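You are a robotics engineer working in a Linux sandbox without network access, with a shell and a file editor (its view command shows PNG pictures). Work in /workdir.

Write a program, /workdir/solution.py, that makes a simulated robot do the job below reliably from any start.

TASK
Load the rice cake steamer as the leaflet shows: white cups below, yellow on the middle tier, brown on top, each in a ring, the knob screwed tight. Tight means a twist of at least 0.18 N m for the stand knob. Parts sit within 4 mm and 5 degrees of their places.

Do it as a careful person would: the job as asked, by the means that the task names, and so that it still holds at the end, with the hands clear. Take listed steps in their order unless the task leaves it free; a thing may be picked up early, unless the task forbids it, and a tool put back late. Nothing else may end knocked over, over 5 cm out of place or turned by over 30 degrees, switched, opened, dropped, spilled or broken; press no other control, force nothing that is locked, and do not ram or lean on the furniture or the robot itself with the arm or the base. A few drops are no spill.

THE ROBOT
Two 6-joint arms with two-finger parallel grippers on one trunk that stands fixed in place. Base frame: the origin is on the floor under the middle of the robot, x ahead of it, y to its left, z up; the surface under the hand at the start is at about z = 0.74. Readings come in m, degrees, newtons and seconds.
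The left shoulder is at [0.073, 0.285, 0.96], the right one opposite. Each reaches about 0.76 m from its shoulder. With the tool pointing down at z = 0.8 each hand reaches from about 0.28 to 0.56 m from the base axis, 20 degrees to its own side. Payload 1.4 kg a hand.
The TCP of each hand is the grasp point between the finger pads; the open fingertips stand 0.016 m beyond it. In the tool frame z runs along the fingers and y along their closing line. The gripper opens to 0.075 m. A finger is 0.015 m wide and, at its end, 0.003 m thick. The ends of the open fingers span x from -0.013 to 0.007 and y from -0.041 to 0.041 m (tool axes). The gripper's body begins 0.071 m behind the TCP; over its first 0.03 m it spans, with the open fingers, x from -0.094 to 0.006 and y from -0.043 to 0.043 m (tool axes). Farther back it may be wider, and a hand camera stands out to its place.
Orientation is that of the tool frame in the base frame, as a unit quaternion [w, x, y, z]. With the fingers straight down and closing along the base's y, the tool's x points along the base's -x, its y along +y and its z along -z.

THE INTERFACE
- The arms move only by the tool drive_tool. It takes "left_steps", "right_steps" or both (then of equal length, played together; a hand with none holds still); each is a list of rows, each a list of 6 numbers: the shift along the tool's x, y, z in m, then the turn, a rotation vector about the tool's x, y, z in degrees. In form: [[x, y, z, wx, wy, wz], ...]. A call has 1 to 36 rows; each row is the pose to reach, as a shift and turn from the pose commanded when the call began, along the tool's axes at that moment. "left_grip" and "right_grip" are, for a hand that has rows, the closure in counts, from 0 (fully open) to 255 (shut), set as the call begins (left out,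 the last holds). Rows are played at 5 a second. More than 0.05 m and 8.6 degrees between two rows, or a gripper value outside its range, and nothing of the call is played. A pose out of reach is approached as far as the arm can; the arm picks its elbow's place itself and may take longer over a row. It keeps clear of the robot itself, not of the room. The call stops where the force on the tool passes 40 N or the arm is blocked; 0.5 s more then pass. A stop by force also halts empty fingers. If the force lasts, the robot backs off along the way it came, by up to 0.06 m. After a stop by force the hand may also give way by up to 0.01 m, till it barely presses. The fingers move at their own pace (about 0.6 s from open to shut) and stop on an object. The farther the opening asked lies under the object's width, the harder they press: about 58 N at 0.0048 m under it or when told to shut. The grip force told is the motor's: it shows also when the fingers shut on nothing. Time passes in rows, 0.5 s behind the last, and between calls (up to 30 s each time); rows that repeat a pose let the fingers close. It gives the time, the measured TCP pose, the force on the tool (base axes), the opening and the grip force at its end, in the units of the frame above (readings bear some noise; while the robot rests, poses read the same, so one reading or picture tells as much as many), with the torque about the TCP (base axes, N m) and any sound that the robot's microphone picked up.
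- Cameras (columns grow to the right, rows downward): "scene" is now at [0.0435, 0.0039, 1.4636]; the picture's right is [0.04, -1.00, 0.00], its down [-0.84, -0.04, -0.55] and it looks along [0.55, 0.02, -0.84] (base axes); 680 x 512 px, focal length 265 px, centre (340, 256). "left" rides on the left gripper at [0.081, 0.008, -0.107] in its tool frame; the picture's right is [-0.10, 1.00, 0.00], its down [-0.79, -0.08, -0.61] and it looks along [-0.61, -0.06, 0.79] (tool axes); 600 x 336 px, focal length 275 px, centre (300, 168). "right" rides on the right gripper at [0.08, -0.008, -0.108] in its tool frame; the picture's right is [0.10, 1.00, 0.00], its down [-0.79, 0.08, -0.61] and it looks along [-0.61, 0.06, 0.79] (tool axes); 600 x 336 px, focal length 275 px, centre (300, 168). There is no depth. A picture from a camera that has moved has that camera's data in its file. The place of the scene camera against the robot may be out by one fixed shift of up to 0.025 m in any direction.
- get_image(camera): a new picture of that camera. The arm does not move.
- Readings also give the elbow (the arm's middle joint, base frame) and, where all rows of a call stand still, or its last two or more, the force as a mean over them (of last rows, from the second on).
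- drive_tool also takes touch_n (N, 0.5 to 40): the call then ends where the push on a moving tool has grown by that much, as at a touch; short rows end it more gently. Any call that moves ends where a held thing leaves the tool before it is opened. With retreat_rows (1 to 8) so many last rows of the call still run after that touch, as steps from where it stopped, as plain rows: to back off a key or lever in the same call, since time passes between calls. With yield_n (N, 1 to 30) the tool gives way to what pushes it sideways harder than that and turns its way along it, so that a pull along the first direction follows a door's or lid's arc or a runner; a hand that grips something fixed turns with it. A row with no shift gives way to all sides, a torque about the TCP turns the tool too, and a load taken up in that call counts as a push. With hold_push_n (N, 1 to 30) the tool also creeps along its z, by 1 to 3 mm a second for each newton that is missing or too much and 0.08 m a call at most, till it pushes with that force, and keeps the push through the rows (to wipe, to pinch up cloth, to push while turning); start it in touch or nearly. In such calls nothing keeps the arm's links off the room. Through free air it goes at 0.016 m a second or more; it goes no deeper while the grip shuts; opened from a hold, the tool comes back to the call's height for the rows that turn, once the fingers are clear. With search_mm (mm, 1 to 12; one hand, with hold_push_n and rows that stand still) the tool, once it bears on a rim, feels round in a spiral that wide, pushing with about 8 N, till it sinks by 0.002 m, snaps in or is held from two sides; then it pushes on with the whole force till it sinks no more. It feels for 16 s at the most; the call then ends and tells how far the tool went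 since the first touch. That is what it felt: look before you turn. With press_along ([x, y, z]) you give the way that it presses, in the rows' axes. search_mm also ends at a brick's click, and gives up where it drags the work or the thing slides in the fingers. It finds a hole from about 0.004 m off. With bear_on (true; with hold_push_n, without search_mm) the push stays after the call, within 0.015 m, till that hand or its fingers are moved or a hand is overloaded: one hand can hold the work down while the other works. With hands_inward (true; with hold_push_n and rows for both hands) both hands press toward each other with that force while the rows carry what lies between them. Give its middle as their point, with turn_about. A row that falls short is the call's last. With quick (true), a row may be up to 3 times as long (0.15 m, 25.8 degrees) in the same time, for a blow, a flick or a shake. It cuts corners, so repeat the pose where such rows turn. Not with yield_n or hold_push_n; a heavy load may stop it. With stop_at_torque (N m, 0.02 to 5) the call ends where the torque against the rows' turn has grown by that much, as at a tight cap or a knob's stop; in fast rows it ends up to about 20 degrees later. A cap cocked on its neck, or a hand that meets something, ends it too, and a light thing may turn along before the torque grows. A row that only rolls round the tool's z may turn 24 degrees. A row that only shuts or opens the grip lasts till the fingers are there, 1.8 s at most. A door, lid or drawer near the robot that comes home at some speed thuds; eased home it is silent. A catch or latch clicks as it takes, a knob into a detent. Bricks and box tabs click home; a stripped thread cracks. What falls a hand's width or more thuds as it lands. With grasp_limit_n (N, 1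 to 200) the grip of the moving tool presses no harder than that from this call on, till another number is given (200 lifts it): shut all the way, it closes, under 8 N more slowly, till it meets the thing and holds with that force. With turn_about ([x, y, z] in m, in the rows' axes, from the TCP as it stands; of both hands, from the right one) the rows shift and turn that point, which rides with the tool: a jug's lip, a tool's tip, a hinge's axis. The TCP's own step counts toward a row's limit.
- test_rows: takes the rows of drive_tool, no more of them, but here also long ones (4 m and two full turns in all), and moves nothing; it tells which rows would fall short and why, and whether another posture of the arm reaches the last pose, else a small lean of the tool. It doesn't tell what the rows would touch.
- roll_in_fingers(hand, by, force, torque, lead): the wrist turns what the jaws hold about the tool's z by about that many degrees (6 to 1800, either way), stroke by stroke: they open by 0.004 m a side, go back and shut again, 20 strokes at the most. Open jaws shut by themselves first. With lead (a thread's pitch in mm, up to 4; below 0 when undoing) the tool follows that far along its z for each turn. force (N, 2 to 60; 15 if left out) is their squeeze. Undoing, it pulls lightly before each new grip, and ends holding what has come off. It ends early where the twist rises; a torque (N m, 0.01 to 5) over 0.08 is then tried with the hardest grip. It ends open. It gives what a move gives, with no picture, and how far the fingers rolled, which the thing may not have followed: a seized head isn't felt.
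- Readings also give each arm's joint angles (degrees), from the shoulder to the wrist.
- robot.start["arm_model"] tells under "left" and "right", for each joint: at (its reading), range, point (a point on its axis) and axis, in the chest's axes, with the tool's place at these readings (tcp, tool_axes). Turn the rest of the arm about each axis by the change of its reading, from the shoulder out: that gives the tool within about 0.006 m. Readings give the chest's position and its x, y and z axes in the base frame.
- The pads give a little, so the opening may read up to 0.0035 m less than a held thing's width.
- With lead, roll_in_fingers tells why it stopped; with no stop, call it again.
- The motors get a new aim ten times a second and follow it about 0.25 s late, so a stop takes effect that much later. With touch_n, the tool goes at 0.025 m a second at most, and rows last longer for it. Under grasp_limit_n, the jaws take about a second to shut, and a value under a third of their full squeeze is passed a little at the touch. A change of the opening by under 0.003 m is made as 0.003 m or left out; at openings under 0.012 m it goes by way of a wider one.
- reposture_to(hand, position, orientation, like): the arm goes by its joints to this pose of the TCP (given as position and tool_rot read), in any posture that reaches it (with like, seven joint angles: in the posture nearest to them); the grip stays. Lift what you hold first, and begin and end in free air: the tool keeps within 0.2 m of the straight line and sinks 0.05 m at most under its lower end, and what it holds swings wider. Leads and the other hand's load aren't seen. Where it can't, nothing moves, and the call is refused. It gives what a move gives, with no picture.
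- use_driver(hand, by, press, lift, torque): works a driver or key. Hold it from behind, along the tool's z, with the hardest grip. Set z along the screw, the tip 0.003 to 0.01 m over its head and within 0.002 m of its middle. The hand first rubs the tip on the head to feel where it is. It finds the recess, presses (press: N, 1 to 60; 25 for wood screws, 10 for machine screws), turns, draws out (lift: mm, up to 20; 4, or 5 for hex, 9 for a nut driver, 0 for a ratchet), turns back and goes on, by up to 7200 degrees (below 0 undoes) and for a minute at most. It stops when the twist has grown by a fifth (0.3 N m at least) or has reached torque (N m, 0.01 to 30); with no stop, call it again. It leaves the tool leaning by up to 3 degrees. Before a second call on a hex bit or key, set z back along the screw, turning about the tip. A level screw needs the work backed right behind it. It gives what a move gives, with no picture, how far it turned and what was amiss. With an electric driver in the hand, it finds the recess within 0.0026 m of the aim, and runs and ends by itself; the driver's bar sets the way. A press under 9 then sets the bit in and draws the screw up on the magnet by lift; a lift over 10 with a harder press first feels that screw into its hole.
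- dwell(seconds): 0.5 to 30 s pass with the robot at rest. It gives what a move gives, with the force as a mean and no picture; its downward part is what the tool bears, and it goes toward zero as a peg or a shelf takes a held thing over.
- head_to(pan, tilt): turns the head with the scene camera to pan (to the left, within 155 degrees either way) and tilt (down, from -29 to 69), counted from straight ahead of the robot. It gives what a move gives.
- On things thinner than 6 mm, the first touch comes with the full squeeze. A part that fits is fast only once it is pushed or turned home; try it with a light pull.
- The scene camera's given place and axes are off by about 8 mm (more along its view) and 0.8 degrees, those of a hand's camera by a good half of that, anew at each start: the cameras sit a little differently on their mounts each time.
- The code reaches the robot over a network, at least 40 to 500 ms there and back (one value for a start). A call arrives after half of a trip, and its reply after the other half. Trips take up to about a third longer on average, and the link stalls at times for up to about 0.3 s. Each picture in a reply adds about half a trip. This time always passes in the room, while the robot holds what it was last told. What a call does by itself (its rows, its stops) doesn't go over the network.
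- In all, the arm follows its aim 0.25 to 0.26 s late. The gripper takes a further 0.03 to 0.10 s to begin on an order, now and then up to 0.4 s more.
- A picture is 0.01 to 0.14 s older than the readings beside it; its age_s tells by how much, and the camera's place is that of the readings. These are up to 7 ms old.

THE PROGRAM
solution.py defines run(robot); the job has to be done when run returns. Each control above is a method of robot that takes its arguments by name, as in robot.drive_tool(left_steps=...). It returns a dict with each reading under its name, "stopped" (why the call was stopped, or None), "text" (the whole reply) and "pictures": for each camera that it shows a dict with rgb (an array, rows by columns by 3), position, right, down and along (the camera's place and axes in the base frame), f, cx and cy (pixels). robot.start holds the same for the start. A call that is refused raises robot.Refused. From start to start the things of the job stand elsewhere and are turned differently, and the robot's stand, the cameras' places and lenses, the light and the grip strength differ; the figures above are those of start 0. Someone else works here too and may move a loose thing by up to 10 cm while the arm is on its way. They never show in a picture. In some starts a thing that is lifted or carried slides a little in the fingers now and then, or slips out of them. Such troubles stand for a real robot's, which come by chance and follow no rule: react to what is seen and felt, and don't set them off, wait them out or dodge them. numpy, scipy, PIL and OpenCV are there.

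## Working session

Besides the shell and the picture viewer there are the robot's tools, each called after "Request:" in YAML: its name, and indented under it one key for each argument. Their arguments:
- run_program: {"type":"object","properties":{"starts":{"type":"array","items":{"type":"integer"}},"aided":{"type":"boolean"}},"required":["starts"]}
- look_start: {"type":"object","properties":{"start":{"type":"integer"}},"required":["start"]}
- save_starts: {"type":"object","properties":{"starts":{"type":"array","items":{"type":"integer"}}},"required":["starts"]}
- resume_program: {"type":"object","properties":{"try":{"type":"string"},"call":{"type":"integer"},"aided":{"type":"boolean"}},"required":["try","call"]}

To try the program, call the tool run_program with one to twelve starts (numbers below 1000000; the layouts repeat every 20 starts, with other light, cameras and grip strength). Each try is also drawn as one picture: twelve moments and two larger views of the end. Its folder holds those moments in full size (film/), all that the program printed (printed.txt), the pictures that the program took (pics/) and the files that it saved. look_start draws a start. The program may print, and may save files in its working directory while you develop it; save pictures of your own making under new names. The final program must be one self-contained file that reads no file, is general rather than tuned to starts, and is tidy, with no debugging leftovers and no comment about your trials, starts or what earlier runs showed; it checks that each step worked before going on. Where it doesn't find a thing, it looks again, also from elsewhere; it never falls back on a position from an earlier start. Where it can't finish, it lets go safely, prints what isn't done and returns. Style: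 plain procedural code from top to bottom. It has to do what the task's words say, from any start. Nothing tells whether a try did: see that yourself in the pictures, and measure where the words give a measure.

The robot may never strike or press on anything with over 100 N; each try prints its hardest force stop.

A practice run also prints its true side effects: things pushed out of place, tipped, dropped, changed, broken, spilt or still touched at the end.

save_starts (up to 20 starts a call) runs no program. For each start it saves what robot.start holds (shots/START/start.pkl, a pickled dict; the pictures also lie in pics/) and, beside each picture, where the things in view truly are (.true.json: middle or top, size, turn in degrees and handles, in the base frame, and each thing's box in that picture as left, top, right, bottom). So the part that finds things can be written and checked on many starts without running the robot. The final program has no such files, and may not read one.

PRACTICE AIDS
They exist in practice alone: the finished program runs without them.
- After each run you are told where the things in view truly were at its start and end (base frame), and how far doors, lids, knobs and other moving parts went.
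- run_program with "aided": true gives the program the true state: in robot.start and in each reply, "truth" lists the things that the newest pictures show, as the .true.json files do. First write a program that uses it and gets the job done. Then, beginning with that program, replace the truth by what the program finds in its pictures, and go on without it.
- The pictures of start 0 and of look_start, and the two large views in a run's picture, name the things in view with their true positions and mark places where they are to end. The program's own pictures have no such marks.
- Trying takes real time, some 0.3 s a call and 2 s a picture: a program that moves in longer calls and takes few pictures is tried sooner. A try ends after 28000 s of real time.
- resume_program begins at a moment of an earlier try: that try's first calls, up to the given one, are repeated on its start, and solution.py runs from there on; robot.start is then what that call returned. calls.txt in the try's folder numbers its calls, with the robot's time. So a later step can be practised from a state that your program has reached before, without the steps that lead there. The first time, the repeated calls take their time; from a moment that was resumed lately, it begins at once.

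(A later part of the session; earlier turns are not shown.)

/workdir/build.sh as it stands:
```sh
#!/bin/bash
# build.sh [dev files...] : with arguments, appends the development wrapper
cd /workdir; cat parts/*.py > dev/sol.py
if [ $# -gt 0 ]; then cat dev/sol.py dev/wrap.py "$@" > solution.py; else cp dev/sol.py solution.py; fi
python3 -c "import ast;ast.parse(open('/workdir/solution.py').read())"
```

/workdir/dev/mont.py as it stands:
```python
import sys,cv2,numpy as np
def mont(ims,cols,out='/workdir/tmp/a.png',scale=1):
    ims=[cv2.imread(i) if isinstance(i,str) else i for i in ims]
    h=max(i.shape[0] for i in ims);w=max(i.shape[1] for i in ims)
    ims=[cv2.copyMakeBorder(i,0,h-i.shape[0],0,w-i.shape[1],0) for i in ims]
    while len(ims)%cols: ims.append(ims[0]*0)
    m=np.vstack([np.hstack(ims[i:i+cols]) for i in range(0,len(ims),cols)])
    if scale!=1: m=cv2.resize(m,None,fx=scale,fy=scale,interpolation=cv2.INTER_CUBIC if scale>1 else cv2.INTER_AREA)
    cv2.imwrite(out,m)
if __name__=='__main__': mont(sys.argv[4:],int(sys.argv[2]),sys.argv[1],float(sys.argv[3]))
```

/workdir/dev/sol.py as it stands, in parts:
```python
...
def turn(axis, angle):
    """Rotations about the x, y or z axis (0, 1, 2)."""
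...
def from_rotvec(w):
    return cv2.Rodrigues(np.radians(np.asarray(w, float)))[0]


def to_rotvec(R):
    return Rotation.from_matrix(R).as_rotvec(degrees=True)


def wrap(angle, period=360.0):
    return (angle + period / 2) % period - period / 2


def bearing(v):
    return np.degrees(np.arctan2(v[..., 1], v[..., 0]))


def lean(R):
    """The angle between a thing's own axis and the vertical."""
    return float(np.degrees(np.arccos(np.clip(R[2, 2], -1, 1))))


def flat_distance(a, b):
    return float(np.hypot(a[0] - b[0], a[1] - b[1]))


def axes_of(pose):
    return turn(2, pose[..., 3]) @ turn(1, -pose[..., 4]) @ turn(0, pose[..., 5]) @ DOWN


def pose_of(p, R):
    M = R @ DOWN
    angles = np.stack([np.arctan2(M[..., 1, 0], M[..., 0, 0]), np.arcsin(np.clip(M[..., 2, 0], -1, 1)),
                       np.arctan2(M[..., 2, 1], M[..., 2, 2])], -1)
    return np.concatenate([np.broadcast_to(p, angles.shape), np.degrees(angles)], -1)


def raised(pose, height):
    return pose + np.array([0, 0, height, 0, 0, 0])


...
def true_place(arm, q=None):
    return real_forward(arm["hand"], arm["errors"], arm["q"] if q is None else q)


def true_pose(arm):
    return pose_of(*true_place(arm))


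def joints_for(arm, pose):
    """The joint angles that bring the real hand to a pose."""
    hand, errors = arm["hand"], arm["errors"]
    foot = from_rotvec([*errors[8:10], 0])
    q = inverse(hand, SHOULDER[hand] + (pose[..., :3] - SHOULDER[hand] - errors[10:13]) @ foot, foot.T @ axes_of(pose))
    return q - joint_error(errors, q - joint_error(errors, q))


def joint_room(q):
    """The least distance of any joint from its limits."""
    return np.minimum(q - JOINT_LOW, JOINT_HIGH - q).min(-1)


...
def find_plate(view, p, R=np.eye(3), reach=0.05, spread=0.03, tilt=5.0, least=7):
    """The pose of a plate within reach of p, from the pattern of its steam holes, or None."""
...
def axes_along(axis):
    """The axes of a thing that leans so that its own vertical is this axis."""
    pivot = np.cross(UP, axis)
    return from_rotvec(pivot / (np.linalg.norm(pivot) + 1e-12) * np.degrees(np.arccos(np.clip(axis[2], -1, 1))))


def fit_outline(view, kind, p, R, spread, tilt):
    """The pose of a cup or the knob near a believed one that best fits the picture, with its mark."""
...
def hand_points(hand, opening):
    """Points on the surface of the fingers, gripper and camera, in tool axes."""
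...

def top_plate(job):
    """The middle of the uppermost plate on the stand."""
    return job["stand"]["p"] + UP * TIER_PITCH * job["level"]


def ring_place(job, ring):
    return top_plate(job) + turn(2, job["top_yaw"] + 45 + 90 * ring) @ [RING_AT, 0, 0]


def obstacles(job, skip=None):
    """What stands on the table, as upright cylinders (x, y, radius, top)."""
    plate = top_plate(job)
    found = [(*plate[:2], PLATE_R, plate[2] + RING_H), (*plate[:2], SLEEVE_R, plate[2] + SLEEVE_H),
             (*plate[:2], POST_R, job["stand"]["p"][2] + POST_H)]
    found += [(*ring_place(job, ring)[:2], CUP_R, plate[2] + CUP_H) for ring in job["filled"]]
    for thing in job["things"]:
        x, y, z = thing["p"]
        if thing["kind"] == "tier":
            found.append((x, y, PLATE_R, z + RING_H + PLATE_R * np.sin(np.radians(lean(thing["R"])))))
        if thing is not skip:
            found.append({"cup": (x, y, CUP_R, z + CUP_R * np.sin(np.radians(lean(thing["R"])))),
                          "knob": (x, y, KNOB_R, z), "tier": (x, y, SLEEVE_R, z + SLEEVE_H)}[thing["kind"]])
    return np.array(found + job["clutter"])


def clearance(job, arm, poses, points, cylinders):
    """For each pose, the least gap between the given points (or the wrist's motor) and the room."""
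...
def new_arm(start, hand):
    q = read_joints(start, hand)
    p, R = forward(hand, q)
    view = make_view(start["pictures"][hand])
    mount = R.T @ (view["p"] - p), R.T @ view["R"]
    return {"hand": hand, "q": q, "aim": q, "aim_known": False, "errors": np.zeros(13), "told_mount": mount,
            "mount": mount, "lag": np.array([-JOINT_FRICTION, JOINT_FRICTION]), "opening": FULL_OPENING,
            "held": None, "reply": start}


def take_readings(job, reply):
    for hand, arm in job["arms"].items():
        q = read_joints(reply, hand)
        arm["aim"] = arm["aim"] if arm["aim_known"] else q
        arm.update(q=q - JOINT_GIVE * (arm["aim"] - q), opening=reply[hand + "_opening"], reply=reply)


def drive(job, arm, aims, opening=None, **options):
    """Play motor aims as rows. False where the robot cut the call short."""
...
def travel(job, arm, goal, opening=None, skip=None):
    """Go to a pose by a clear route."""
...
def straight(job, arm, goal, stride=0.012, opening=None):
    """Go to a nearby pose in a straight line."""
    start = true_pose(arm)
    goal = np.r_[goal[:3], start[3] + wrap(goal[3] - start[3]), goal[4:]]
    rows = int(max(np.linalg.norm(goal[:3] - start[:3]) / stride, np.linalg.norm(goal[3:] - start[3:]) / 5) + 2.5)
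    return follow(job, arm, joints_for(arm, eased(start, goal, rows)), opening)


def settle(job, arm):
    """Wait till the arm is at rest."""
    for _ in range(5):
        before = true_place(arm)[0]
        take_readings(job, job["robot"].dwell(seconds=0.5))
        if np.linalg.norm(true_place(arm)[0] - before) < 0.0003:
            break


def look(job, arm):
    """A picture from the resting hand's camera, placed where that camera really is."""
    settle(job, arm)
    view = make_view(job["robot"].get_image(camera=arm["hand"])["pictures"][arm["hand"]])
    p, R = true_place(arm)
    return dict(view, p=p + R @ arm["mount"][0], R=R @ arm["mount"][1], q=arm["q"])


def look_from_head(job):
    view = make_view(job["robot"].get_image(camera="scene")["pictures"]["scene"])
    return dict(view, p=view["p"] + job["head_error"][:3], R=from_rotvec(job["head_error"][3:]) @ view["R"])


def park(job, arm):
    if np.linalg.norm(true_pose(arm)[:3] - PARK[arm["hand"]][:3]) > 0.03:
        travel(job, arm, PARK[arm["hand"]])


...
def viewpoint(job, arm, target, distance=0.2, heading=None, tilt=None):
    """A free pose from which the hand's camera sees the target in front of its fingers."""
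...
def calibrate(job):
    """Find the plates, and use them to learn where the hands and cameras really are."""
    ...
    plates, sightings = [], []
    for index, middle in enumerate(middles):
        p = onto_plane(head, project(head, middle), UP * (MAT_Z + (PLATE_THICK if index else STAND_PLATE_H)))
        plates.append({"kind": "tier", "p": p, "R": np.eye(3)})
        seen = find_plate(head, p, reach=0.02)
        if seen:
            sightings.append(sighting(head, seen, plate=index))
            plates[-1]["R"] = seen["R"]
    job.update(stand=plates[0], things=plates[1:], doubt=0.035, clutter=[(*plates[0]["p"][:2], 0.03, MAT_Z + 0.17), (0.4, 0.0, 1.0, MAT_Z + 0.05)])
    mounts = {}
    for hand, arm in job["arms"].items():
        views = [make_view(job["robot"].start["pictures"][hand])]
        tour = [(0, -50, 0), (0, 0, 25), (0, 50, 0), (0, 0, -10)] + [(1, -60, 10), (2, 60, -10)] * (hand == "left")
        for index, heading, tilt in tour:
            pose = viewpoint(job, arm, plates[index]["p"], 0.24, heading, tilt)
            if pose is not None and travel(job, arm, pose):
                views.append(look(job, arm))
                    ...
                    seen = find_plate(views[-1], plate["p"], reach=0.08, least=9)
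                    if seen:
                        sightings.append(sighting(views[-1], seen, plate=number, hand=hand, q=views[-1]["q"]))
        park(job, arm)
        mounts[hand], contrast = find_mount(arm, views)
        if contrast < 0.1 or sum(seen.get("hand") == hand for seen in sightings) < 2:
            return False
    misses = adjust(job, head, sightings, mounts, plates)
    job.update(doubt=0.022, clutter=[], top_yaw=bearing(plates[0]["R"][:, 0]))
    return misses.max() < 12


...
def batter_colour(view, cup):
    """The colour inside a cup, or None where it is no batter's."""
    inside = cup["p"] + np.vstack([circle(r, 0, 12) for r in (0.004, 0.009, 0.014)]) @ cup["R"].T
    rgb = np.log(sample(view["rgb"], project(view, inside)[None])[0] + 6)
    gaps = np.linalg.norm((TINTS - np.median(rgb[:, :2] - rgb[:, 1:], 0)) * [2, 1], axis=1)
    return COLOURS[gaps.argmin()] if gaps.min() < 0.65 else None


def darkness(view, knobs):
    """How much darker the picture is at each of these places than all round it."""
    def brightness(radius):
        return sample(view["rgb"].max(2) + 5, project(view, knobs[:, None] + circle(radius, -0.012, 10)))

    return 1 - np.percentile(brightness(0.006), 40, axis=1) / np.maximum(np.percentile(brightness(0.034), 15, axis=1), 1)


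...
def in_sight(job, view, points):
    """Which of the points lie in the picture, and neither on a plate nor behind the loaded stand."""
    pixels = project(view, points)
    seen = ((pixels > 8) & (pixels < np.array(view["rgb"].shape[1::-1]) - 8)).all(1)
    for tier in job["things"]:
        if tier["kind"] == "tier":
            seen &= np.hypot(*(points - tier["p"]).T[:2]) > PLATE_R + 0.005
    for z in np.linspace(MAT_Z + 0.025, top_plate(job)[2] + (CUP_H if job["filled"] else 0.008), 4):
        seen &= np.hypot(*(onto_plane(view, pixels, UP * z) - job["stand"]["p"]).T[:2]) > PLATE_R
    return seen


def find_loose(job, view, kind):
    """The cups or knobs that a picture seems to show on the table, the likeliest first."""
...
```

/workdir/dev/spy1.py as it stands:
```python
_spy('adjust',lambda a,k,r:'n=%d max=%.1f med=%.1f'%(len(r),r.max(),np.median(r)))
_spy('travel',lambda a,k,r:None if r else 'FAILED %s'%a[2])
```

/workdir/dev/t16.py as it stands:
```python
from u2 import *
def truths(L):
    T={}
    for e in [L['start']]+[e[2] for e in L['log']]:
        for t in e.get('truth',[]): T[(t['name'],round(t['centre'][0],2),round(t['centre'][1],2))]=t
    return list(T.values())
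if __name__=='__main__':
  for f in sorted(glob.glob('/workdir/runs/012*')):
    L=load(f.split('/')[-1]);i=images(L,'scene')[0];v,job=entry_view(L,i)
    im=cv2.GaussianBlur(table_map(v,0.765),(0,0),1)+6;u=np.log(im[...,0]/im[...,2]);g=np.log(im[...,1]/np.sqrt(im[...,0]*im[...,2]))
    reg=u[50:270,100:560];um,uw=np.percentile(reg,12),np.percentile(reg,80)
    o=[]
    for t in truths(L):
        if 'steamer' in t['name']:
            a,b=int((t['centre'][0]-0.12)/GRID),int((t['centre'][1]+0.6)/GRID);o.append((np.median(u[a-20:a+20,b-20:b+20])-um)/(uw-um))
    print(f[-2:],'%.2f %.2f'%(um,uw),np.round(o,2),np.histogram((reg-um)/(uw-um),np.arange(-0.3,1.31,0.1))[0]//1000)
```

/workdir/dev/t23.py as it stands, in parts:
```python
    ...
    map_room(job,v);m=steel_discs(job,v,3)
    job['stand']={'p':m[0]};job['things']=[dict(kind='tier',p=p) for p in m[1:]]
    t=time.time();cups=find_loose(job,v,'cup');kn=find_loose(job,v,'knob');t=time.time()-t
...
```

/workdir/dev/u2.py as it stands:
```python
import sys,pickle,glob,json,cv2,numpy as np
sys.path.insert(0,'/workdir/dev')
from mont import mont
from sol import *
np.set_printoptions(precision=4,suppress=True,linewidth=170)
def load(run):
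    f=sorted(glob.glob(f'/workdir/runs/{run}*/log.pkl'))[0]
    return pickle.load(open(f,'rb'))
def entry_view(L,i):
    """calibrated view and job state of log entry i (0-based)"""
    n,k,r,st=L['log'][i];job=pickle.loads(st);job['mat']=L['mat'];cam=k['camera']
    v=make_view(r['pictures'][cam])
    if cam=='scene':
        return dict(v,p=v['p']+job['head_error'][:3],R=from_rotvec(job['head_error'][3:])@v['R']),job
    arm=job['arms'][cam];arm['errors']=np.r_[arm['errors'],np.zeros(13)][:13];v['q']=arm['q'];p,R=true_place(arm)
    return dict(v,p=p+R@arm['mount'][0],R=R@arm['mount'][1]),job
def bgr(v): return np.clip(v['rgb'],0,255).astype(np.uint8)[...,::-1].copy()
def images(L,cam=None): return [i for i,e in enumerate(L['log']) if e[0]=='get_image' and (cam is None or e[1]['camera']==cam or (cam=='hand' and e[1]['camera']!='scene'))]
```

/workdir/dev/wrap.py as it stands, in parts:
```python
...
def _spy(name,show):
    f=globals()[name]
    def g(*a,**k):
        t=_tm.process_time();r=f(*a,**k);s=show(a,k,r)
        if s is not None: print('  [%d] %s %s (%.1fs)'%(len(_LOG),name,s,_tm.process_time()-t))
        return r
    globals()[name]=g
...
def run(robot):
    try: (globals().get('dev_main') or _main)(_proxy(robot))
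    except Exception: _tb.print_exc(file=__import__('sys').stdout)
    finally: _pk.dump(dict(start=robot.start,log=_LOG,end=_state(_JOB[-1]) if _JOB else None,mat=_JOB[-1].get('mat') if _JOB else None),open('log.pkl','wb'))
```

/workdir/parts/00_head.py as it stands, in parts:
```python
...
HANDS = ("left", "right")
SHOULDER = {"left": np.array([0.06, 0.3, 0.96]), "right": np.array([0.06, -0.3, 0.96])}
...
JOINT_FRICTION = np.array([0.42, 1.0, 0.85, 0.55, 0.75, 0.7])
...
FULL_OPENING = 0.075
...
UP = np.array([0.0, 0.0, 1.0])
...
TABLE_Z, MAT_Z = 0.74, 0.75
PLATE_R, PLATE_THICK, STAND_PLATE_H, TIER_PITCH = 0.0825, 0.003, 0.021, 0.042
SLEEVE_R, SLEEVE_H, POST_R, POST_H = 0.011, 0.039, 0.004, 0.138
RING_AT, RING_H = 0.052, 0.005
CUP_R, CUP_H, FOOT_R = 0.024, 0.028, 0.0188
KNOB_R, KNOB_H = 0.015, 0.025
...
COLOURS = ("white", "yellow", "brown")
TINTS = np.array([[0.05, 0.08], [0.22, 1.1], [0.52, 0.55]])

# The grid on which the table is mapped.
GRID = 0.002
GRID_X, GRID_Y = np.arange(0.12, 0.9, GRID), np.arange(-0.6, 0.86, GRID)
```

```bash
cd /workdir; python3 - <<'E'
import re
s=open('parts/30_space.py').read()
a=s.index('def top_plate');b=s.index('    found += [(*ring_place')
s=s[:a]+'''def ring_place(job, ring):
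    return job["top"]["p"] + job["top"]["R"] @ turn(2, 45 + 90 * ring) @ [RING_AT, 0, 0]


def obstacles(job, skip=None):
    """What stands on the table, as upright cylinders (x, y, radius, top)."""
    plate = job["top"]["p"]
    found = [(*plate[:2], PLATE_R, plate[2] + RING_H), (*plate[:2], SLEEVE_R, plate[2] + SLEEVE_H),
             (*plate[:2], POST_R, POST_TOP)]
'''+s[b:]
open('parts/30_space.py','w').write(s)
s=open('parts/00_head.py').read()
s=s.replace('SLEEVE_R, SLEEVE_H, POST_R, POST_H = 0.011, 0.039, 0.004, 0.138','SLEEVE_R, SLEEVE_H, POST_R, POST_TOP = 0.011, 0.039, 0.004, 0.909')
open('parts/00_head.py','w').write(s)
s=open('parts/50_calib.py').read()
s=s.replace('job.update(stand=plates[0],','job.update(top=plates[0],').replace(', top_yaw=bearing(plates[0]["R"][:, 0]))',')')
open('parts/50_calib.py','w').write(s)
s=open('parts/55_find.py').read()
s=s.replace('top_plate(job)[2]','job["top"]["p"][2]').replace('job["stand"]["p"]','job["top"]["p"]')
s=s.replace('''    gaps = np.linalg.norm((TINTS - np.median(rgb[:, :2] - rgb[:, 1:], 0)) * [2, 1], axis=1)
    return COLOURS[gaps.argmin()] if gaps.min() < 0.65 else None''','''    tints = (rgb[:, :2] - rgb[:, 1:]) * [2, 1]
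    gaps = np.percentile(np.linalg.norm(TINTS[:, None] * [2, 1] - tints, axis=2), 60, axis=1)
    return COLOURS[gaps.argmin()] if gaps.min() < 0.65 else None''')
s=s.replace("np.percentile(brightness(0.034), 15, axis=1)","np.percentile(brightness(0.034), 35, axis=1)")
open('parts/55_find.py','w').write(s)
s=open('parts/40_move.py').read()
s=s.replace('''"opening": FULL_OPENING,
            "held": None, "reply": start}''','''"opening": FULL_OPENING,
            "nudge": 0.8 * np.array([-JOINT_FRICTION, JOINT_FRICTION]), "held": None, "reply": start}''')
s=s.replace('''def settle(job, arm):''','''def slack(arm):
    """The motor aims that leave every joint where it is, in the middle of its friction."""
    return arm["q"] + arm["lag"].mean(0)


def point_slopes(arm, point, q):
    """Where a point of the tool is, and how it moves with each joint."""
    p, R = true_place(arm, q + np.vstack([np.zeros(6), 0.01 * np.eye(6)]))
    places = p + R @ point
    return places[0], (places[1:] - places[0]) / 0.01


def landing(arm, point, q, z):
    """Where a point of the tool comes down to the height z if the shoulder alone lowers the arm."""
    place, slopes = point_slopes(arm, point, q)
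    return place if z is None else place + slopes[1] * (z - place[2]) / slopes[1, 2]


def trim(job, arm, point, target, tolerance, sinking=False):
    """Bring a point of the tool over a target with the two wrist joints, each with a run-up against its friction."""
    for attempt in range(10):
        here, *moved = [landing(arm, point, arm["q"] + 0.1 * step, target[2] if sinking else None)[:2]
                        for step in np.vstack([np.zeros(6), np.eye(6)[3:5]])]
        if flat_distance(here, target) < tolerance * (1 + attempt // 3 / 2):
            return True
        slopes = (np.array(moved) - here) / 0.1
        change = np.linalg.solve(slopes.T, target[:2] - here)
        if abs(change).max() > 4.5:
            return False
        joints = 3 + np.flatnonzero(abs(change) * np.linalg.norm(slopes, axis=1) > tolerance / 2)
        way, goal = np.sign(change[joints - 3]), arm["q"][joints] + change[joints - 3]
        side, back, final = (way > 0).astype(int), slack(arm), slack(arm)
        back[joints], final[joints] = goal - 1.3 * way + arm["lag"][1 - side, joints], goal + arm["nudge"][side, joints]
        if not drive(job, arm, [back] * 2 + [final] * 3):
            return False
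        arm["nudge"][side, joints] += 0.6 * np.clip(goal - arm["q"][joints], -0.7, 0.7)
    return False


def sink(job, arm, point, z, beyond=0.8):
    """Lower the arm by its shoulder alone till a point of the tool is at the height z or rests on something."""
    for push in (beyond, beyond + 1.0):
        place, slopes = point_slopes(arm, point, arm["q"])
        start = slack(arm)
        start[1] = max(arm["aim"][1], arm["q"][1] + 0.7 * arm["lag"][1, 1])
        end = np.r_[start[0], arm["q"][1] + (z - place[2]) / slopes[1, 2] + arm["lag"][1, 1] + push, start[2:]]
        if not drive(job, arm, list(np.linspace(start, end, 6)) + [end]) or point_slopes(arm, point, arm["q"])[0][2] < z + 0.002:
            break
    return point_slopes(arm, point, arm["q"])[0]


def settle(job, arm):''')
open('parts/40_move.py','w').write(s)
E
cat >> parts/55_find.py <<'E'
def loose(job, kind, colour=None):
    return [thing for thing in job["things"] if thing["kind"] == kind and colour in (None, thing.get("colour"))]


def forget(job, thing):
    job["things"] = [other for other in job["things"] if other is not thing]


def cups_left(job, colour):
    """How many cups of a colour have yet to go on the stand."""
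    level = COLOURS.index(colour)
    return 0 if level < job["level"] else 4 - len(job["filled"]) * (level == job["level"])


def missing(job):
    return [colour for colour in COLOURS if len(loose(job, "cup", colour)) < cups_left(job, colour)] + ["knob"] * (not loose(job, "knob"))


def notice(job, view, kinds=("cup",)):
    """Bring the list of loose things up to date with a picture. True if it shows one that was not listed there."""
    fresh = False
    for kind in kinds:
        for seen in find_loose(job, view, kind):
            near = [thing for thing in job["things"] if thing["kind"] != "tier" and flat_distance(thing["p"], seen["p"]) < 0.03]
            if seen["mark"] < SURE or (kind == "knob" and (near or loose(job, "knob"))):
                continue
            fresh |= not near or flat_distance(near[0]["p"], seen["p"]) > 0.015
            if near and near[0]["kind"] == kind:
                near[0].update(p=seen["p"], R=seen["R"])
            else:
                job["things"].append(seen)
    return fresh


def use(job, hand):
    """An arm to work with, once the other is out of its way."""
    park(job, job["arms"]["left" if hand == "right" else "right"])
    return job["arms"][hand]


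def look_at(job, target, distance=0.22, heading=None, tilt=None, hands=HANDS):
    """A close picture of a place from the nearer hand that can see it, or None."""
    for hand in sorted(hands, key=lambda hand: flat_distance(SHOULDER[hand], target)):
        pose = viewpoint(job, job["arms"][hand], target, distance, heading, tilt)
        if pose is not None and travel(job, use(job, hand), pose):
            return look(job, job["arms"][hand])
    return None


def search_places(job):
    """Places all over the mat and along its edges, those beyond the other cups first."""
    X, Y = np.meshgrid(GRID_X[30::65], GRID_Y[30::80], indexing="ij")
    near = (job["mat"][30::65, 30::80] > -0.09) & (X < job["back"][30::80])
    middle = np.mean([thing["p"] for thing in job["things"] if thing["kind"] != "tier"] or [job["top"]["p"]], 0) + [0.2, 0, 0]
    return sorted(np.c_[X[near], Y[near], np.full(near.sum(), MAT_Z + 0.02)], key=lambda p: flat_distance(p, middle))


def survey(job):
    """List the cups and the knob anew: from the head, and from the hands for whatever the head does not show."""
    for arm in job["arms"].values():
        park(job, arm)
    former = [thing["p"] for thing in job["things"] if thing["kind"] != "tier"]
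    job.update(things=loose(job, "tier"), stale=False)
    notice(job, look_from_head(job), ("cup", "knob"))
    former = [p for p in former if all(flat_distance(p, thing["p"]) > 0.025 for thing in job["things"])]
    job["clutter"] = [(0.4, 0.0, 1.0, MAT_Z + 0.05)]
    for count, place in enumerate(former + 2 * search_places(job)):
        view = look_at(job, place, heading=(0, 60, -60)[count % 3], tilt=-10) if missing(job) else None
        if view is not None:
            notice(job, view, ("cup", "knob"))
    job["clutter"] = []
    return not missing(job)


def see_top(job, view, least=5):
    """Correct the top plate's pose by a picture. False if the picture does not show enough of it."""
    top = job["top"]
    for reach, spread, holes in ((0.012, 0.003, least), (0.11, 0.03, 9)):
        seen = find_plate(view, top["p"], top["R"], reach, [spread, spread, 0.0015], 0.7, holes)
        if seen and (seen["holes"] >= 9 or abs(bearing((top["R"].T @ seen["R"])[:, 0])) < 3):
            top.update(p=seen["p"], R=turn(2, bearing(seen["R"][:, 0])))
            return True
    return False


E
cat > parts/60_plan.py <<'E'
# ---------------------------------------------------------------- choosing a grip

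def pose_at(point, angles, tool_point=GRIP_POINT):
    """The poses with these angles that put a point of the tool at a point of the room."""
    angles = np.asarray(angles, float)
    R = axes_of(np.concatenate([np.zeros(angles.shape), angles], -1))
    return np.concatenate([point - R @ tool_point, angles], -1)


def rate_poses(job, arm, poses, opening, skip=None, lift=HOVER):
    """A mark for each working pose, from its room to move and its gap to other things; under 0 is unfit."""
    marks, points, cylinders = np.full(len(poses), -9.0), hand_points(arm["hand"], opening), obstacles(job, skip)
    room = np.minimum(joint_room(joints_for(arm, poses)), joint_room(joints_for(arm, raised(poses, lift))) + 1)
    fit, tips = room > 0, points[:, 2] > -0.005
    if fit.any():
        gap = np.minimum(clearance(job, arm, poses[fit], points[~tips], cylinders),
                         clearance(job, arm, raised(poses[fit], 0.008), points[tips], cylinders))
        marks[fit] = np.minimum(np.minimum(room[fit] / 10, 1), np.minimum((gap - 0.002) / 0.01, 1))
    return marks


def grip_table(job, arm, point, opening, skip=None, lift=HOVER):
    """Poses that grip at a point, and their marks, in rows of one tilt and columns of one heading."""
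    tilt, heading = np.meshgrid(TILTS, HEADINGS, indexing="ij")
    poses = pose_at(point, np.dstack([bearing(point - SHOULDER[arm["hand"]]) + heading, tilt, 0 * tilt]))
    marks = rate_poses(job, arm, poses.reshape(-1, 6), opening, skip, lift).reshape(tilt.shape)
    return poses, marks * np.where(marks > 0, 1 - abs(heading) / 900 - abs(tilt - 5) / 150, 1)


def cup_grips(job, arm, rim, cup=None):
    """For each tilt, the best pose for taking or leaving a cup whose rim is at this place, and its mark."""
    poses, marks = grip_table(job, arm, rim, CUP_OPENING, cup)
    if cup is not None:
        marks = np.minimum(marks, 2.2 - 10 * abs(axes_of(poses)[..., 1] @ cup["R"][:, 2]))
    return poses[np.arange(len(TILTS)), marks.argmax(1)], marks.max(1)


def best_pair(takes, leaves):
    """The mark and the two poses of the best tilt for taking a thing and leaving it."""
    marks = np.minimum(takes[1], leaves[1])
    return marks.max(), takes[0][marks.argmax()], leaves[0][marks.argmax()]


def free_spots(job, near, count=25):
    """Clear places on the mat, the nearest to a given place first."""
    X, Y = np.meshgrid(GRID_X[::12], GRID_Y[::12], indexing="ij")
    room = job["mat"][::12, ::12] - 0.012
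    for x, y, radius, _ in obstacles(job):
        room = np.minimum(room, np.hypot(X - x, Y - y) - radius - 0.02)
    spots = np.c_[X[room > CUP_R], Y[room > CUP_R], np.full((room > CUP_R).sum(), MAT_Z)]
    return sorted(spots, key=lambda spot: flat_distance(spot, near))[:count]


def plan_cup(job, colour):
    """The next move of a cup: (arm, cup, pose to take it, pose to leave it, ring), with no ring for a stop on the way."""
    cups = loose(job, "cup", colour)
    takes = {(hand, i): cup_grips(job, arm, cup["p"], cup) for hand, arm in job["arms"].items() for i, cup in enumerate(cups)}
    rings = [ring for ring in range(4) if ring not in job["filled"]]
    leaves = {(hand, ring): cup_grips(job, arm, ring_place(job, ring) + UP * CUP_H) for hand, arm in job["arms"].items() for ring in rings}
    ease = {ring: max(leaves[hand, ring][1].max() for hand in HANDS) for ring in rings}
    direct = []
    for (hand, i), take in takes.items():
        for ring in rings:
            mark, first, last = best_pair(take, leaves[hand, ring])
            if mark > max(0.1, min(0.45, 0.8 * ease[ring], 0.8 * max(takes[h, i][1].max() for h in HANDS))) and lean(cups[i]["R"]) < 14:
                direct.append((mark - 1.5 * ease[ring] - 0.5 * cups[i].get("misses", 0), (job["arms"][hand], cups[i], first, last, ring)))
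    if direct:
        return max(direct, key=lambda option: option[0])[1]
    relays = []
    for spot in free_spots(job, np.array([0.42, 0.02]), 40):
        there = {hand: cup_grips(job, arm, spot + UP * CUP_H) for hand, arm in job["arms"].items()}
        onward = max(best_pair(there[hand], leave)[0] for (hand, _), leave in leaves.items())
        for (hand, i), take in takes.items():
            mark, first, last = best_pair(take, there[hand])
            if min(mark, onward) > 0:
                relays.append((min(mark, onward) + 0.2 * (mark + onward) - 0.3 * cups[i].get("misses", 0), (job["arms"][hand], cups[i], first, last, None)))
        if relays and max(option[0] for option in relays) > 0.95:
            break
    return max(relays, key=lambda option: option[0])[1] if relays else None


E
cat > parts/70_cups.py <<'E'
# ---------------------------------------------------------------- taking and leaving

def grip_on(arm, z):
    """The point on the pads' middle line that is at the height z."""
    p, R = true_place(arm)
    return GRIP_POINT + UP * (z - (p + R @ GRIP_POINT)[2]) / R[2, 2]


def held_place(arm):
    p, R = true_place(arm)
    return p + R @ arm["held"]["p"], R @ arm["held"]["R"]


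def hold(arm, thing):
    """Note how a thing lies in the hand."""
    p, R = true_place(arm)
    arm["held"] = dict(thing, p=R.T @ (thing["p"] - p), R=R.T @ thing["R"])


def holding(job, arm):
    """Whether the fingers still hold their thing; if it is gone, the table has to be surveyed again."""
    if arm["held"] is not None and abs(arm["opening"] - WIDTHS[arm["held"]["kind"]]) > 0.005:
        arm["held"], job["stale"] = None, True
    return arm["held"] is not None


def rise(job, arm, height=HOVER):
    """Go straight up, as far as the arm reaches."""
    poses = [raised(true_pose(arm), height * share) for share in (1, 0.8, 0.6, 0.4)]
    return straight(job, arm, next((pose for pose in poses if joint_room(joints_for(arm, pose)) > 0), poses[-1]))


def let_go(job, arm, opening):
    drive(job, arm, [slack(arm)] * 4, opening=opening)
    arm["held"] = None


def shut_on(job, arm, thing, force):
    """Shut the fingers on a thing and lift it; where they miss, open them and draw back."""
    before = arm["opening"]
    drive(job, arm, [slack(arm)] * 2, opening=0, grasp_limit_n=force)
    hold(arm, thing)
    if holding(job, arm):
        forget(job, thing)
        arm["held"]["p"][1] = 0
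    else:
        let_go(job, arm, before)
    rise(job, arm)
    return holding(job, arm)


def see_again(view, thing, spread):
    """Correct a cup's or the knob's pose by a close picture. False if it is not there."""
    seen = fit_outline(view, thing["kind"], thing["p"], thing["R"], [spread, spread, 0.003], 4)
    if seen["mark"] > FAIR:
        thing.update(p=seen["p"], R=seen["R"])
    return seen["mark"] > FAIR


def take(job, arm, thing, angles):
    """Pick up a cup or the knob, looking at it from above and once more between the open fingers."""
    depth, opening = (0, CUP_OPENING) if thing["kind"] == "cup" else (0.008, KNOB_OPENING)
    thing["misses"] = thing.get("misses", 0) + 1
    if not travel(job, arm, raised(pose_at(thing["p"] - UP * depth, angles), HOVER), opening=opening):
        return False
    view = look(job, arm)
    job["stale"] |= notice(job, view)
    if not see_again(view, thing, 0.007):
        job["stale"] = True
        return False
    for _ in range(3):
        point = thing["p"] - UP * depth
        if rate_poses(job, arm, pose_at(point, angles)[None], opening, thing)[0] < 0 or not straight(job, arm, pose_at(point, angles)):
            break
        if not see_again(look(job, arm), thing, 0.004):
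            job["stale"] = True
            break
        point = thing["p"] - UP * depth
        if abs(grip_on(arm, point[2])[2]) < 0.006 and trim(job, arm, grip_on(arm, point[2]), point, 0.002):
            return shut_on(job, arm, thing, GRIP_FORCE[thing["kind"]])
        rise(job, arm, 0.025)
    rise(job, arm)
    return False


def see_held(arm, view):
    """Correct how a cup or the knob lies in the hand."""
    seen = fit_outline(view, arm["held"]["kind"], *held_place(arm), 0.003, 6)
    if seen["mark"] < FAIR:
        seen = fit_outline(view, arm["held"]["kind"], *held_place(arm), 0.007, 15)
    if seen["mark"] > FAIR:
        hold(arm, dict(arm["held"], p=seen["p"], R=seen["R"]))
    return seen["mark"] > FAIR


def upright_pose(job, arm, point, target, angles, opening):
    """The pose that puts a point of the held thing at a target, with that thing as upright as the arm can hold it."""
    R = axes_of(np.r_[0, 0, 0, angles])
    correction = -to_rotvec(axes_along(R @ arm["held"]["R"][:, 2]))
    poses = np.array([pose_at(target, pose_of(target, from_rotvec(share * correction) @ R)[3:], point) for share in (1, 0.75, 0.5, 0.25, 0)])
    marks = rate_poses(job, arm, poses, opening, lift=0.02)
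    return poses[np.argmax(marks >= min(0.25, marks.max()))]


def foot_of(arm):
    """The middle of the held thing's underside, in tool axes."""
    return arm["held"]["p"] - HEIGHTS[arm["held"]["kind"]] * arm["held"]["R"][:, 2]


def set_down(job, arm, spot, angles):
    """Stand the held cup or knob on the mat."""
    held, foot = arm["held"], foot_of(arm)
    pose = upright_pose(job, arm, foot, spot, angles, CUP_OPENING)
    edge = FOOT_R * np.sin(np.radians(lean(axes_of(pose) @ held["R"])))
    if not travel(job, arm, raised(pose, HOVER)) or not straight(job, arm, raised(pose, edge + 0.006)):
        return False
    x, y, _ = sink(job, arm, foot, spot[2] + edge)
    let_go(job, arm, CUP_OPENING)
    job["things"].append(dict(held, p=np.array([x, y, spot[2] + HEIGHTS[held["kind"]]]), R=np.eye(3), misses=0))
    rise(job, arm)
    return True


def put_aside(job, arm):
    """Stand the held cup or knob on the nearest clear place."""
    tilt = abs(TILTS - true_pose(arm)[4]).argmin()
    for spot in free_spots(job, true_pose(arm), 60):
        if not holding(job, arm):
            break
        poses, marks = cup_grips(job, arm, spot + UP * HEIGHTS[arm["held"]["kind"]])
        if marks[tilt] > 0.4:
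            set_down(job, arm, spot, poses[tilt, 3:])


# ---------------------------------------------------------------- the cups

def put_in_ring(job, arm, ring, angles):
    """Lower the held cup into a ring and let it go."""
    if not travel(job, arm, raised(pose_at(ring_place(job, ring), angles, foot_of(arm)), 0.038)):
        return False
    for _ in range(3):
        view = look(job, arm)
        see_top(job, view)
        if not holding(job, arm) or not see_held(arm, view):
            return False
        foot, seat = foot_of(arm), ring_place(job, ring)
        pose = upright_pose(job, arm, foot, seat, angles, 0.06)
        if lean(axes_of(pose) @ arm["held"]["R"]) > 11:
            return False
        straight(job, arm, raised(pose, 0.014), stride=0.007)
        if point_slopes(arm, foot, arm["q"])[0][2] > seat[2] + 0.007 and trim(job, arm, foot, seat + UP * 0.0035, 0.001, True):
            end = sink(job, arm, foot, seat[2])
            if holding(job, arm) and flat_distance(end, seat) < 0.0035 and end[2] < seat[2] + 0.008:
                let_go(job, arm, 0.062)
                job["filled"].append(ring)
                rise(job, arm)
                return True
        rise(job, arm, 0.025)
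    return False


def check_ring(job, view, ring):
    """Whether a picture shows a cup flat in this ring; None where it cannot tell. A perched cup counts as loose again."""
    rim = ring_place(job, ring) + UP * CUP_H
    sight = view["p"] - rim
    cup = fit_outline(view, "cup", rim + UP * 0.001, np.eye(3), 0.003, 8)
    if cup["mark"] < FAIR or sight[2] > 0.87 * np.linalg.norm(sight):
        return None
    if lean(cup["R"]) < 4.5 and flat_distance(cup["p"], rim) < 0.005:
        return True
    job["filled"].remove(ring)
    job["things"].append(dict(cup, colour=COLOURS[job["level"]], ring=ring))
    return False


def confirm_ring(job, arm, ring):
    """Look at a ring till it is clear whether its cup sits in it."""
    for heading in (None, 0, 50, -50):
        view = look(job, arm) if heading is None else look_at(job, ring_place(job, ring) + UP * CUP_H, 0.19, heading, 20)
        if view is not None:
            see_top(job, view)
            seated = check_ring(job, view, ring)
            if seated is not None:
                return seated
    job["filled"].remove(ring)
    job["stale"] = True
    return False


def fill_rings(job):
    """Put the four cups of this level's colour into its rings."""
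    for _ in range(24):
        if len(job["filled"]) == 4:
            return True
        if job["stale"]:
            survey(job)
        plan = plan_cup(job, COLOURS[job["level"]])
        if plan is None:
            job["stale"] = True
            continue
        arm, cup, first, last, ring = plan
        if not take(job, use(job, arm["hand"]), cup, first[3:]):
            continue
        if ring is None:
            set_down(job, arm, last[:3] + axes_of(last) @ GRIP_POINT - UP * CUP_H, last[3:])
        elif put_in_ring(job, arm, ring, last[3:]):
            confirm_ring(job, arm, ring)
        put_aside(job, arm)
    return len(job["filled"]) == 4


E
cat >> parts/00_head.py <<'E'
E
python3 - <<'E'
s=open('/workdir/parts/00_head.py').read()
s=s.replace('''# The grid on which''','''HEIGHTS, WIDTHS = {"cup": CUP_H, "knob": KNOB_H, "tier": PLATE_THICK}, {"cup": 0.046, "knob": 0.028, "tier": 0.02}
SURE, FAIR = 0.46, 0.4

# Gripping.
GRIP_POINT, HOVER = np.array([-0.004, 0.0, 0.0]), 0.045
TILTS, HEADINGS = np.arange(-30, 41, 5.0), np.arange(-135, 136, 7.5)
CUP_OPENING, KNOB_OPENING, TIER_OPENING = 0.068, 0.055, 0.046
GRIP_FORCE = {"cup": 20, "knob": 40, "tier": 200}

# The grid on which''').replace('0.52, 0.55]])\n\nHEIGHTS','0.52, 0.55]])\nHEIGHTS')
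open('/workdir/parts/00_head.py','w').write(s)
E
cat > parts/90_run.py <<'E'
def new_job(robot):
    return {"robot": robot, "arms": {hand: new_arm(robot.start, hand) for hand in HANDS}, "head_error": np.zeros(6),
            "top": {"p": np.array([2.0, 0.0, MAT_Z]), "R": np.eye(3)}, "level": 0, "filled": [], "stale": True,
            "things": [], "clutter": [(0.4, 0.0, 1.0, 0.93)], "back": np.full(len(GRID_Y), 0.6), "wall": -0.62, "doubt": 0.035}


def run(robot):
    job = new_job(robot)
    for arm in job["arms"].values():
        park(job, arm)
    take_readings(job, robot.head_to(pan=15, tilt=58))
    print("calibrated", calibrate(job))
    print("filled", fill_rings(job))
    for arm in job["arms"].values():
        park(job, arm)
E
sed -i "s/job\['stand'\]/job['top']/g" dev/truthlib.py
cat > dev/spy2.py <<'E'
def _mm(x): return (np.asarray(x)*1000).round(1)
_spy('survey',lambda a,k,r:'%s n=%d missing %s'%(r,len(a[0]['things']),missing(a[0])))
_spy('plan_cup',lambda a,k,r:r and '%s cup %s take %s leave %s ring %s'%(r[0]['hand'],r[1]['p'].round(3),r[2][3:5].round(),r[3][3:5].round(),r[4]))
def _wrapn(name,before,show):
    f=globals()[name]
    def g(*a,**k):
        b=before(*a,**k);r=f(*a,**k);s=show(b,a,r)
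        if s is not None: print('  [%d] %s %s'%(len(_LOG),name,s))
        return r
    globals()[name]=g
_wrapn('trim',lambda job,arm,p,t,tol,s=False:(len(_LOG),landing(arm,p,arm['q'],t[2] if s else None)-t,point_slopes(arm,p,arm['q'])[0][2]-t[2]),
       lambda b,a,r:'%s n=%d from %s z %.1f to %s'%(r,len(_LOG)-b[0],_mm(b[1][:2]),1000*b[2],_mm(landing(a[1],a[2],a[1]['q'],a[3][2] if len(a)>5 else None)-a[3])[:2]))
_wrapn('sink',lambda job,arm,p,z,*a:(len(_LOG),landing(arm,p,arm['q'],z)),lambda b,a,r:'n=%d off %s'%(len(_LOG)-b[0],_mm(r-b[1])))
_wrapn('see_top',lambda job,*a:dict(job['top']),lambda b,a,r:'%s %s %.1f'%(r,_mm(a[0]['top']['p']-b['p']),bearing((b['R'].T@a[0]['top']['R'])[:,0])))
_FIT=[]
_spy('fit_outline',lambda a,k,r:_FIT.append(r))
_wrapn('see_again',lambda v,t,s:t['p'].copy(),lambda b,a,r:'%s %.2f %s lean %.1f'%(r,_FIT[-1]['mark'],_mm(_FIT[-1]['p']-b),lean(_FIT[-1]['R'])))
_wrapn('see_held',lambda arm,v:held_place(arm),lambda b,a,r:'%s %.2f %s lean %.1f'%(r,_FIT[-1]['mark'],_mm(_FIT[-1]['p']-b[0]),lean(_FIT[-1]['R'])))
_spy('check_ring',lambda a,k,r:'%s %.2f %s lean %.1f'%(r,_FIT[-1]['mark'],_mm(_FIT[-1]['p']-ring_place(a[0],a[2])-UP*CUP_H),lean(_FIT[-1]['R'])))
for _n in ('take','put_in_ring','set_down'): _spy(_n,lambda a,k,r:None if r else 'FAILED')
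_spy('notice',lambda a,k,r:'fresh' if r else None)
E
./build.sh dev/spy1.py dev/spy2.py; cd dev; sed -i "s/job\['stand'\]/job['top']/" t23.py; python3 t23.py | cut -c1-110;  python3 -m pyflakes sol.py 2>&1 | head
```

```text
22 12 12 b63 b59 w53 | false b30 b28 b26 w25 | knob [(54, 7, 14), (21, 686, 53), (20, 716, 39), (17, 115, 47)]
23 12 12 y68 b67 b59 | false w34 b26 | knob [(55, 3, 40), (30, 292, 50), (30, 376, 45), (25, 319, 24)] 2.8s
25 12 12 b67 b61 b/39 | false w32 w32 w30 w29 | knob [(54, 6, 30), (34, 568, 42), (32, 353, 66), (27, 387, 47)
26 12 12 w66 y_63 b48 | false w30 w27 b27 | knob [(53, 8, 35), (32, 410, 64), (28, 591, 25), (25, 444, 67)] 3.
28 12 12 w62 b56 b/31 | false w41 w28 | knob [(53, 3, 35), (30, 537, 58), (25, 384, 33), (23, 597, 34)] 2.7s
30 12 11 w67 b64 b_51 | false w34 b29 b29 w28 | knob [(55, 7, 33), (36, 466, 58), (30, 418, 55), (26, 652, 52)
32 12 12 b64 w62 b59 | false w44 w37 w30 w29 | knob [(56, 7, 11), (33, 501, 63), (33, 434, 67), (26, 398, 40)]
33 12 12 b62 b62 b51 | false b28 b26 b25 | knob [(54, 0, 46), (33, 773, 33), (31, 313, 55), (23, 353, 58)] 2.7
34 12 12 b64 b_50 b49 | false w45 w33 w33 w28 | knob [(58, 2, 56), (33, 306, 58), (32, 262, 57), (27, 234, 46)
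35 12 12 w68 w67 b/31 | false w37 w30 w28 | knob [(53, 3, 45), (32, 459, 54), (29, 376, 36), (26, 665, 46)] 3.
36 12 12 b69 y67 b60 | false w37 w28 w27 | knob [(52, 5, 54), (34, 530, 56), (34, 617, 55), (27, 584, 64)] 3.0
39 12 12 b66 b62 b_47 | false w30 b30 w30 | knob [(54, 3, 22), (32, 727, 33), (30, 332, 56), (24, 367, 53)] 2.
python3.13: No module named pyflakes
```

```bash
cd /workdir; python3 - <<'E'
s=open('parts/55_find.py').read()
s=s.replace('''    gaps = np.percentile(np.linalg.norm(TINTS[:, None] * [2, 1] - tints, axis=2), 60, axis=1)
    return COLOURS[gaps.argmin()] if gaps.min() < 0.65 else None''','''    gaps = np.linalg.norm(TINTS * [2, 1] - np.median(tints, 0), axis=1)
    uneven = np.percentile(np.linalg.norm(tints - np.median(tints, 0), axis=1), 70)
    return COLOURS[gaps.argmin()] if gaps.min() + 2 * uneven < 0.8 else None''')
open('parts/55_find.py','w').write(s)
E
./build.sh dev/spy1.py dev/spy2.py; cd dev; python3 t23.py | cut -c1-60
```

```text
22 12 12 b63 b59 w53 | false b30 b28 b26 | knob [(54, 7, 14)
23 12 12 y68 b67 b59 | false w34 b26 | knob [(55, 3, 40), (3
25 12 12 b67 b61 b/39 | false w32 w29 w29 | knob [(54, 6, 30
26 12 12 w66 y_63 b48 | false w30 b27 | knob [(53, 8, 35), (
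28 12 12 w62 b56 b/31 | false  | knob [(53, 3, 35), (30, 537
30 12 11 w67 b64 b_51 | false b29 b29 w28 w27 | knob [(55, 7
32 12 12 b64 w62 b59 | false w37 w30 w29 w28 | knob [(56, 7,
33 12 12 b62 b62 b51 | false w30 b28 b26 b25 | knob [(54, 0,
34 12 12 b64 b_50 b49 | false w33 w33 w29 w28 | knob [(58, 2
35 12 11 b69 w68 w67 | false w35 w31 w30 w29 | knob [(53, 3,
36 12 12 b69 y67 b60 | false w37 w28 | knob [(52, 5, 54), (3
39 12 12 b66 b62 b_47 | false b30 w30 | knob [(54, 3, 22), (
```

Request:
run_program:
  starts: [22]
  aided: true

```text
start 22: the program ran to its end; ended at 615 s after 316 calls; force stops 0; side effects: none; picture: runs/017_start22/film.png
truly, at the start (base frame, m): steamer stand middle [0.365, 0.053, 0.829], turned -90.0 degrees; white batter cup middle [0.232, -0.249, 0.764], turned -62.0 degrees; white batter cup middle [0.224, 0.08, 0.764], turned -98.0 degrees; white batter cup middle [0.44, -0.172, 0.764], turned 90.0 degrees; white batter cup middle [0.446, -0.275, 0.764], turned -169.0 degrees; steamer tier middle [0.42, 0.253, 0.771], turned -70.0 degrees; yellow batter cup middle [0.472, -0.363, 0.764], turned -91.0 degrees; yellow batter cup middle [0.345, -0.332, 0.764], turned 90.0 degrees; yellow batter cup middle [0.344, -0.404, 0.754], turned 22.0 degrees; yellow batter cup middle [0.348, -0.228, 0.764], turned 132.0 degrees; steamer tier middle [0.27, 0.388, 0.771], turned -50.0 degrees; brown batter cup middle [0.213, -0.367, 0.764], turned -13.0 degrees; brown batter cup middle [0.316, -0.118, 0.764], turned 178.0 degrees; brown batter cup middle [0.47, -0.093, 0.764], turned 175.0 degrees; brown batter cup middle [0.21, -0.167, 0.764], turned -144.0 degrees; stand knob middle [0.236, 0.182, 0.762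], turned -102.0 degrees
truly, at the end (base frame, m): steamer stand middle [0.365, 0.053, 0.829], turned -90.0 degrees; white batter cup middle [0.232, -0.249, 0.764], turned -62.0 degrees; white batter cup middle [0.224, 0.08, 0.764], turned -98.0 degrees; white batter cup middle [0.44, -0.172, 0.764], turned 90.0 degrees; white batter cup middle [0.446, -0.275, 0.764], turned -169.0 degrees; steamer tier middle [0.42, 0.253, 0.771], turned -70.0 degrees; yellow batter cup middle [0.472, -0.363, 0.764], turned -91.0 degrees; yellow batter cup middle [0.345, -0.332, 0.764], turned 90.0 degrees; yellow batter cup middle [0.344, -0.404, 0.754], turned 22.0 degrees; yellow batter cup middle [0.348, -0.228, 0.764], turned 132.0 degrees; steamer tier middle [0.27, 0.388, 0.771], turned -50.0 degrees; brown batter cup middle [0.213, -0.367, 0.764], turned -13.0 degrees; brown batter cup middle [0.316, -0.118, 0.764], turned 178.0 degrees; brown batter cup middle [0.47, -0.093, 0.764], turned 175.0 degrees; brown batter cup middle [0.21, -0.167, 0.764], turned -144.0 degrees; stand knob middle [0.236, 0.182, 0.762], turned -102.0 degrees
(2.3s)
  [233] survey True n=15 missing [] (2.4s)
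  [233] plan_cup right cup [ 0.446 -0.274  0.778] take [4. 5.] leave [93.  5.] ring 1 (0.5s)
  [236] see_again True 0.68 [ 0.2  0.  -0.4] lean 0.8
  [239] see_again True 0.58 [ 0.1 -0.5  1.1] lean 0.8
  [239] trim True n=0 from [-1.2  1. ] z 0.0 to [-1.2  1. ]
  [242] take FAILED (1.1s)
  [244] notice fresh (2.3s)
  [244] survey True n=15 missing [] (2.4s)
  [244] plan_cup right cup [ 0.446 -0.274  0.778] take [4. 5.] leave [93.  5.] ring 1 (0.5s)
  [248] see_again True 0.70 [ 0.2  0.1 -0.4] lean 0.8
  [251] see_again True 0.60 [-0.  -1.3  0.2] lean 1.4
  [251] trim True n=0 from [-0.3  1.3] z 0.0 to [-0.3  1.3]
  [254] take FAILED (1.1s)
  [256] notice fresh (2.3s)
  [256] survey True n=15 missing [] (2.3s)
  [256] plan_cup right cup [ 0.446 -0.274  0.778] take [4. 5.] leave [93.  5.] ring 1 (0.5s)
  [259] see_again True 0.70 [ 0.1  0.  -0.2] lean 1.5
  [262] see_again True 0.57 [-0.2  0.3  0.5] lean 0.7
  [262] trim True n=0 from [-1.3  0.2] z 0.0 to [-1.3  0.2]
  [265] take FAILED (1.0s)
  [267] notice fresh (2.3s)
  [267] survey True n=15 missing [] (2.3s)
  [267] plan_cup right cup [ 0.446 -0.274  0.778] take [4. 5.] leave [93.  5.] ring 1 (0.5s)
  [270] see_again True 0.69 [ 0.1  0.  -0.1] lean 0.8
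  [273] see_again True 0.58 [-0.3 -0.8  1.6] lean 0.8
  [273] trim True n=0 from [-0.7 -0.2] z 0.0 to [-0.7 -0.2]
  [276] take FAILED (1.1s)
  [278] notice fresh (2.4s)
  [278] survey True n=15 missing [] (2.5s)
  [278] plan_cup right cup [ 0.446 -0.274  0.778] take [4. 5.] leave [93.  5.] ring 1 (0.5s)
  [281] see_again True 0.70 [ 0.2 -0.  -0.4] lean 1.4
  [284] see_again True 0.56 [0.1 0.1 0.4] lean 0.8
  [284] trim True n=0 from [-1.5  0.6] z 0.0 to [-1.5  0.6]
  [287] take FAILED (1.1s)
  [289] notice fresh (2.3s)
  [289] survey True n=15 missing [] (2.4s)
  [289] plan_cup right cup [ 0.446 -0.274  0.778] take [4. 5.] leave [93.  5.] ring 1 (0.5s)
  [292] see_again True 0.69 [ 0.   0.  -0.2] lean 1.9
  [296] see_again True 0.60 [ 0.2 -0.6  0.3] lean 1.1
  [299] trim True n=3 from [-2.8  1.1] z 0.0 to [-1.  1.]
  [302] take FAILED (1.1s)
  [304] notice fresh (2.4s)
  [304] survey True n=15 missing [] (2.4s)
  [304] plan_cup right cup [ 0.446 -0.274  0.778] take [4. 5.] leave [93.  5.] ring 1 (0.5s)
  [307] see_again True 0.71 [ 0.1 -0.  -0.2] lean 1.0
  [311] see_again True 0.60 [ 0.1 -0.3  0.6] lean 1.4
  [312] trim True n=1 from [-3.3  0.8] z 0.0 to [-1.8 -0.4]
  [315] take FAILED (1.1s)
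filled False
```

```bash
cd /workdir/dev; python3 - <<'E'
from u2 import *
L=load('017')
for i in range(311,316):
    n,k,r,_=L['log'][i];print(i,n,{a:b for a,b in k.items() if 'steps' not in a},r.get('right_opening'),r.get('right_finger_force'),r['time_s'] if 'time_s' in r else '')
E
python3 - <<'E'
s=open('/workdir/dev/wrap.py').read()
s=s.replace("_LOG=[]\n","_LOG=[]\n_print=print\n_DBG=open('debug.txt','w')\ndef print(*a):\n    _print(*a,file=_DBG,flush=True)\n    if not str(a[0]).startswith(' '): _print(*a)\n")
s=s.replace("except Exception: _tb.print_exc(file=__import__('sys').stdout)","except Exception: print(_tb.format_exc()[-900:])")
open('/workdir/dev/wrap.py','w').write(s)
s=open('/workdir/parts/70_cups.py').read()
s=s.replace('''    drive(job, arm, [slack(arm)] * 2, opening=0, grasp_limit_n=force)
''','''    drive(job, arm, [slack(arm)])
    grip(job, arm, force)
''')
s=s.replace('''def shut_on(''','''def grip(job, arm, force):
    """Shut the fingers till they press on something."""
    for _ in range(3):
        drive(job, arm, [arm["aim"]] * 2, opening=0, grasp_limit_n=force)
        if arm["reply"][arm["hand"] + "_finger_force"] > 0.5 * min(force, 30):
            break


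def shut_on(''')
open('/workdir/parts/70_cups.py','w').write(s)
E
cd ..; ./build.sh dev/spy1.py dev/spy2.py
```

```text
311 drive_tool {} 0.0691 0.0 607.0
312 drive_tool {'grasp_limit_n': 20, 'right_grip': 255} 0.0569 0.0 608.2
313 drive_tool {'right_grip': 20} 0.0695 0.1 609.8
314 drive_tool {} 0.0695 0.0 612.1
315 drive_tool {} 0.0695 0.0 615.3
```

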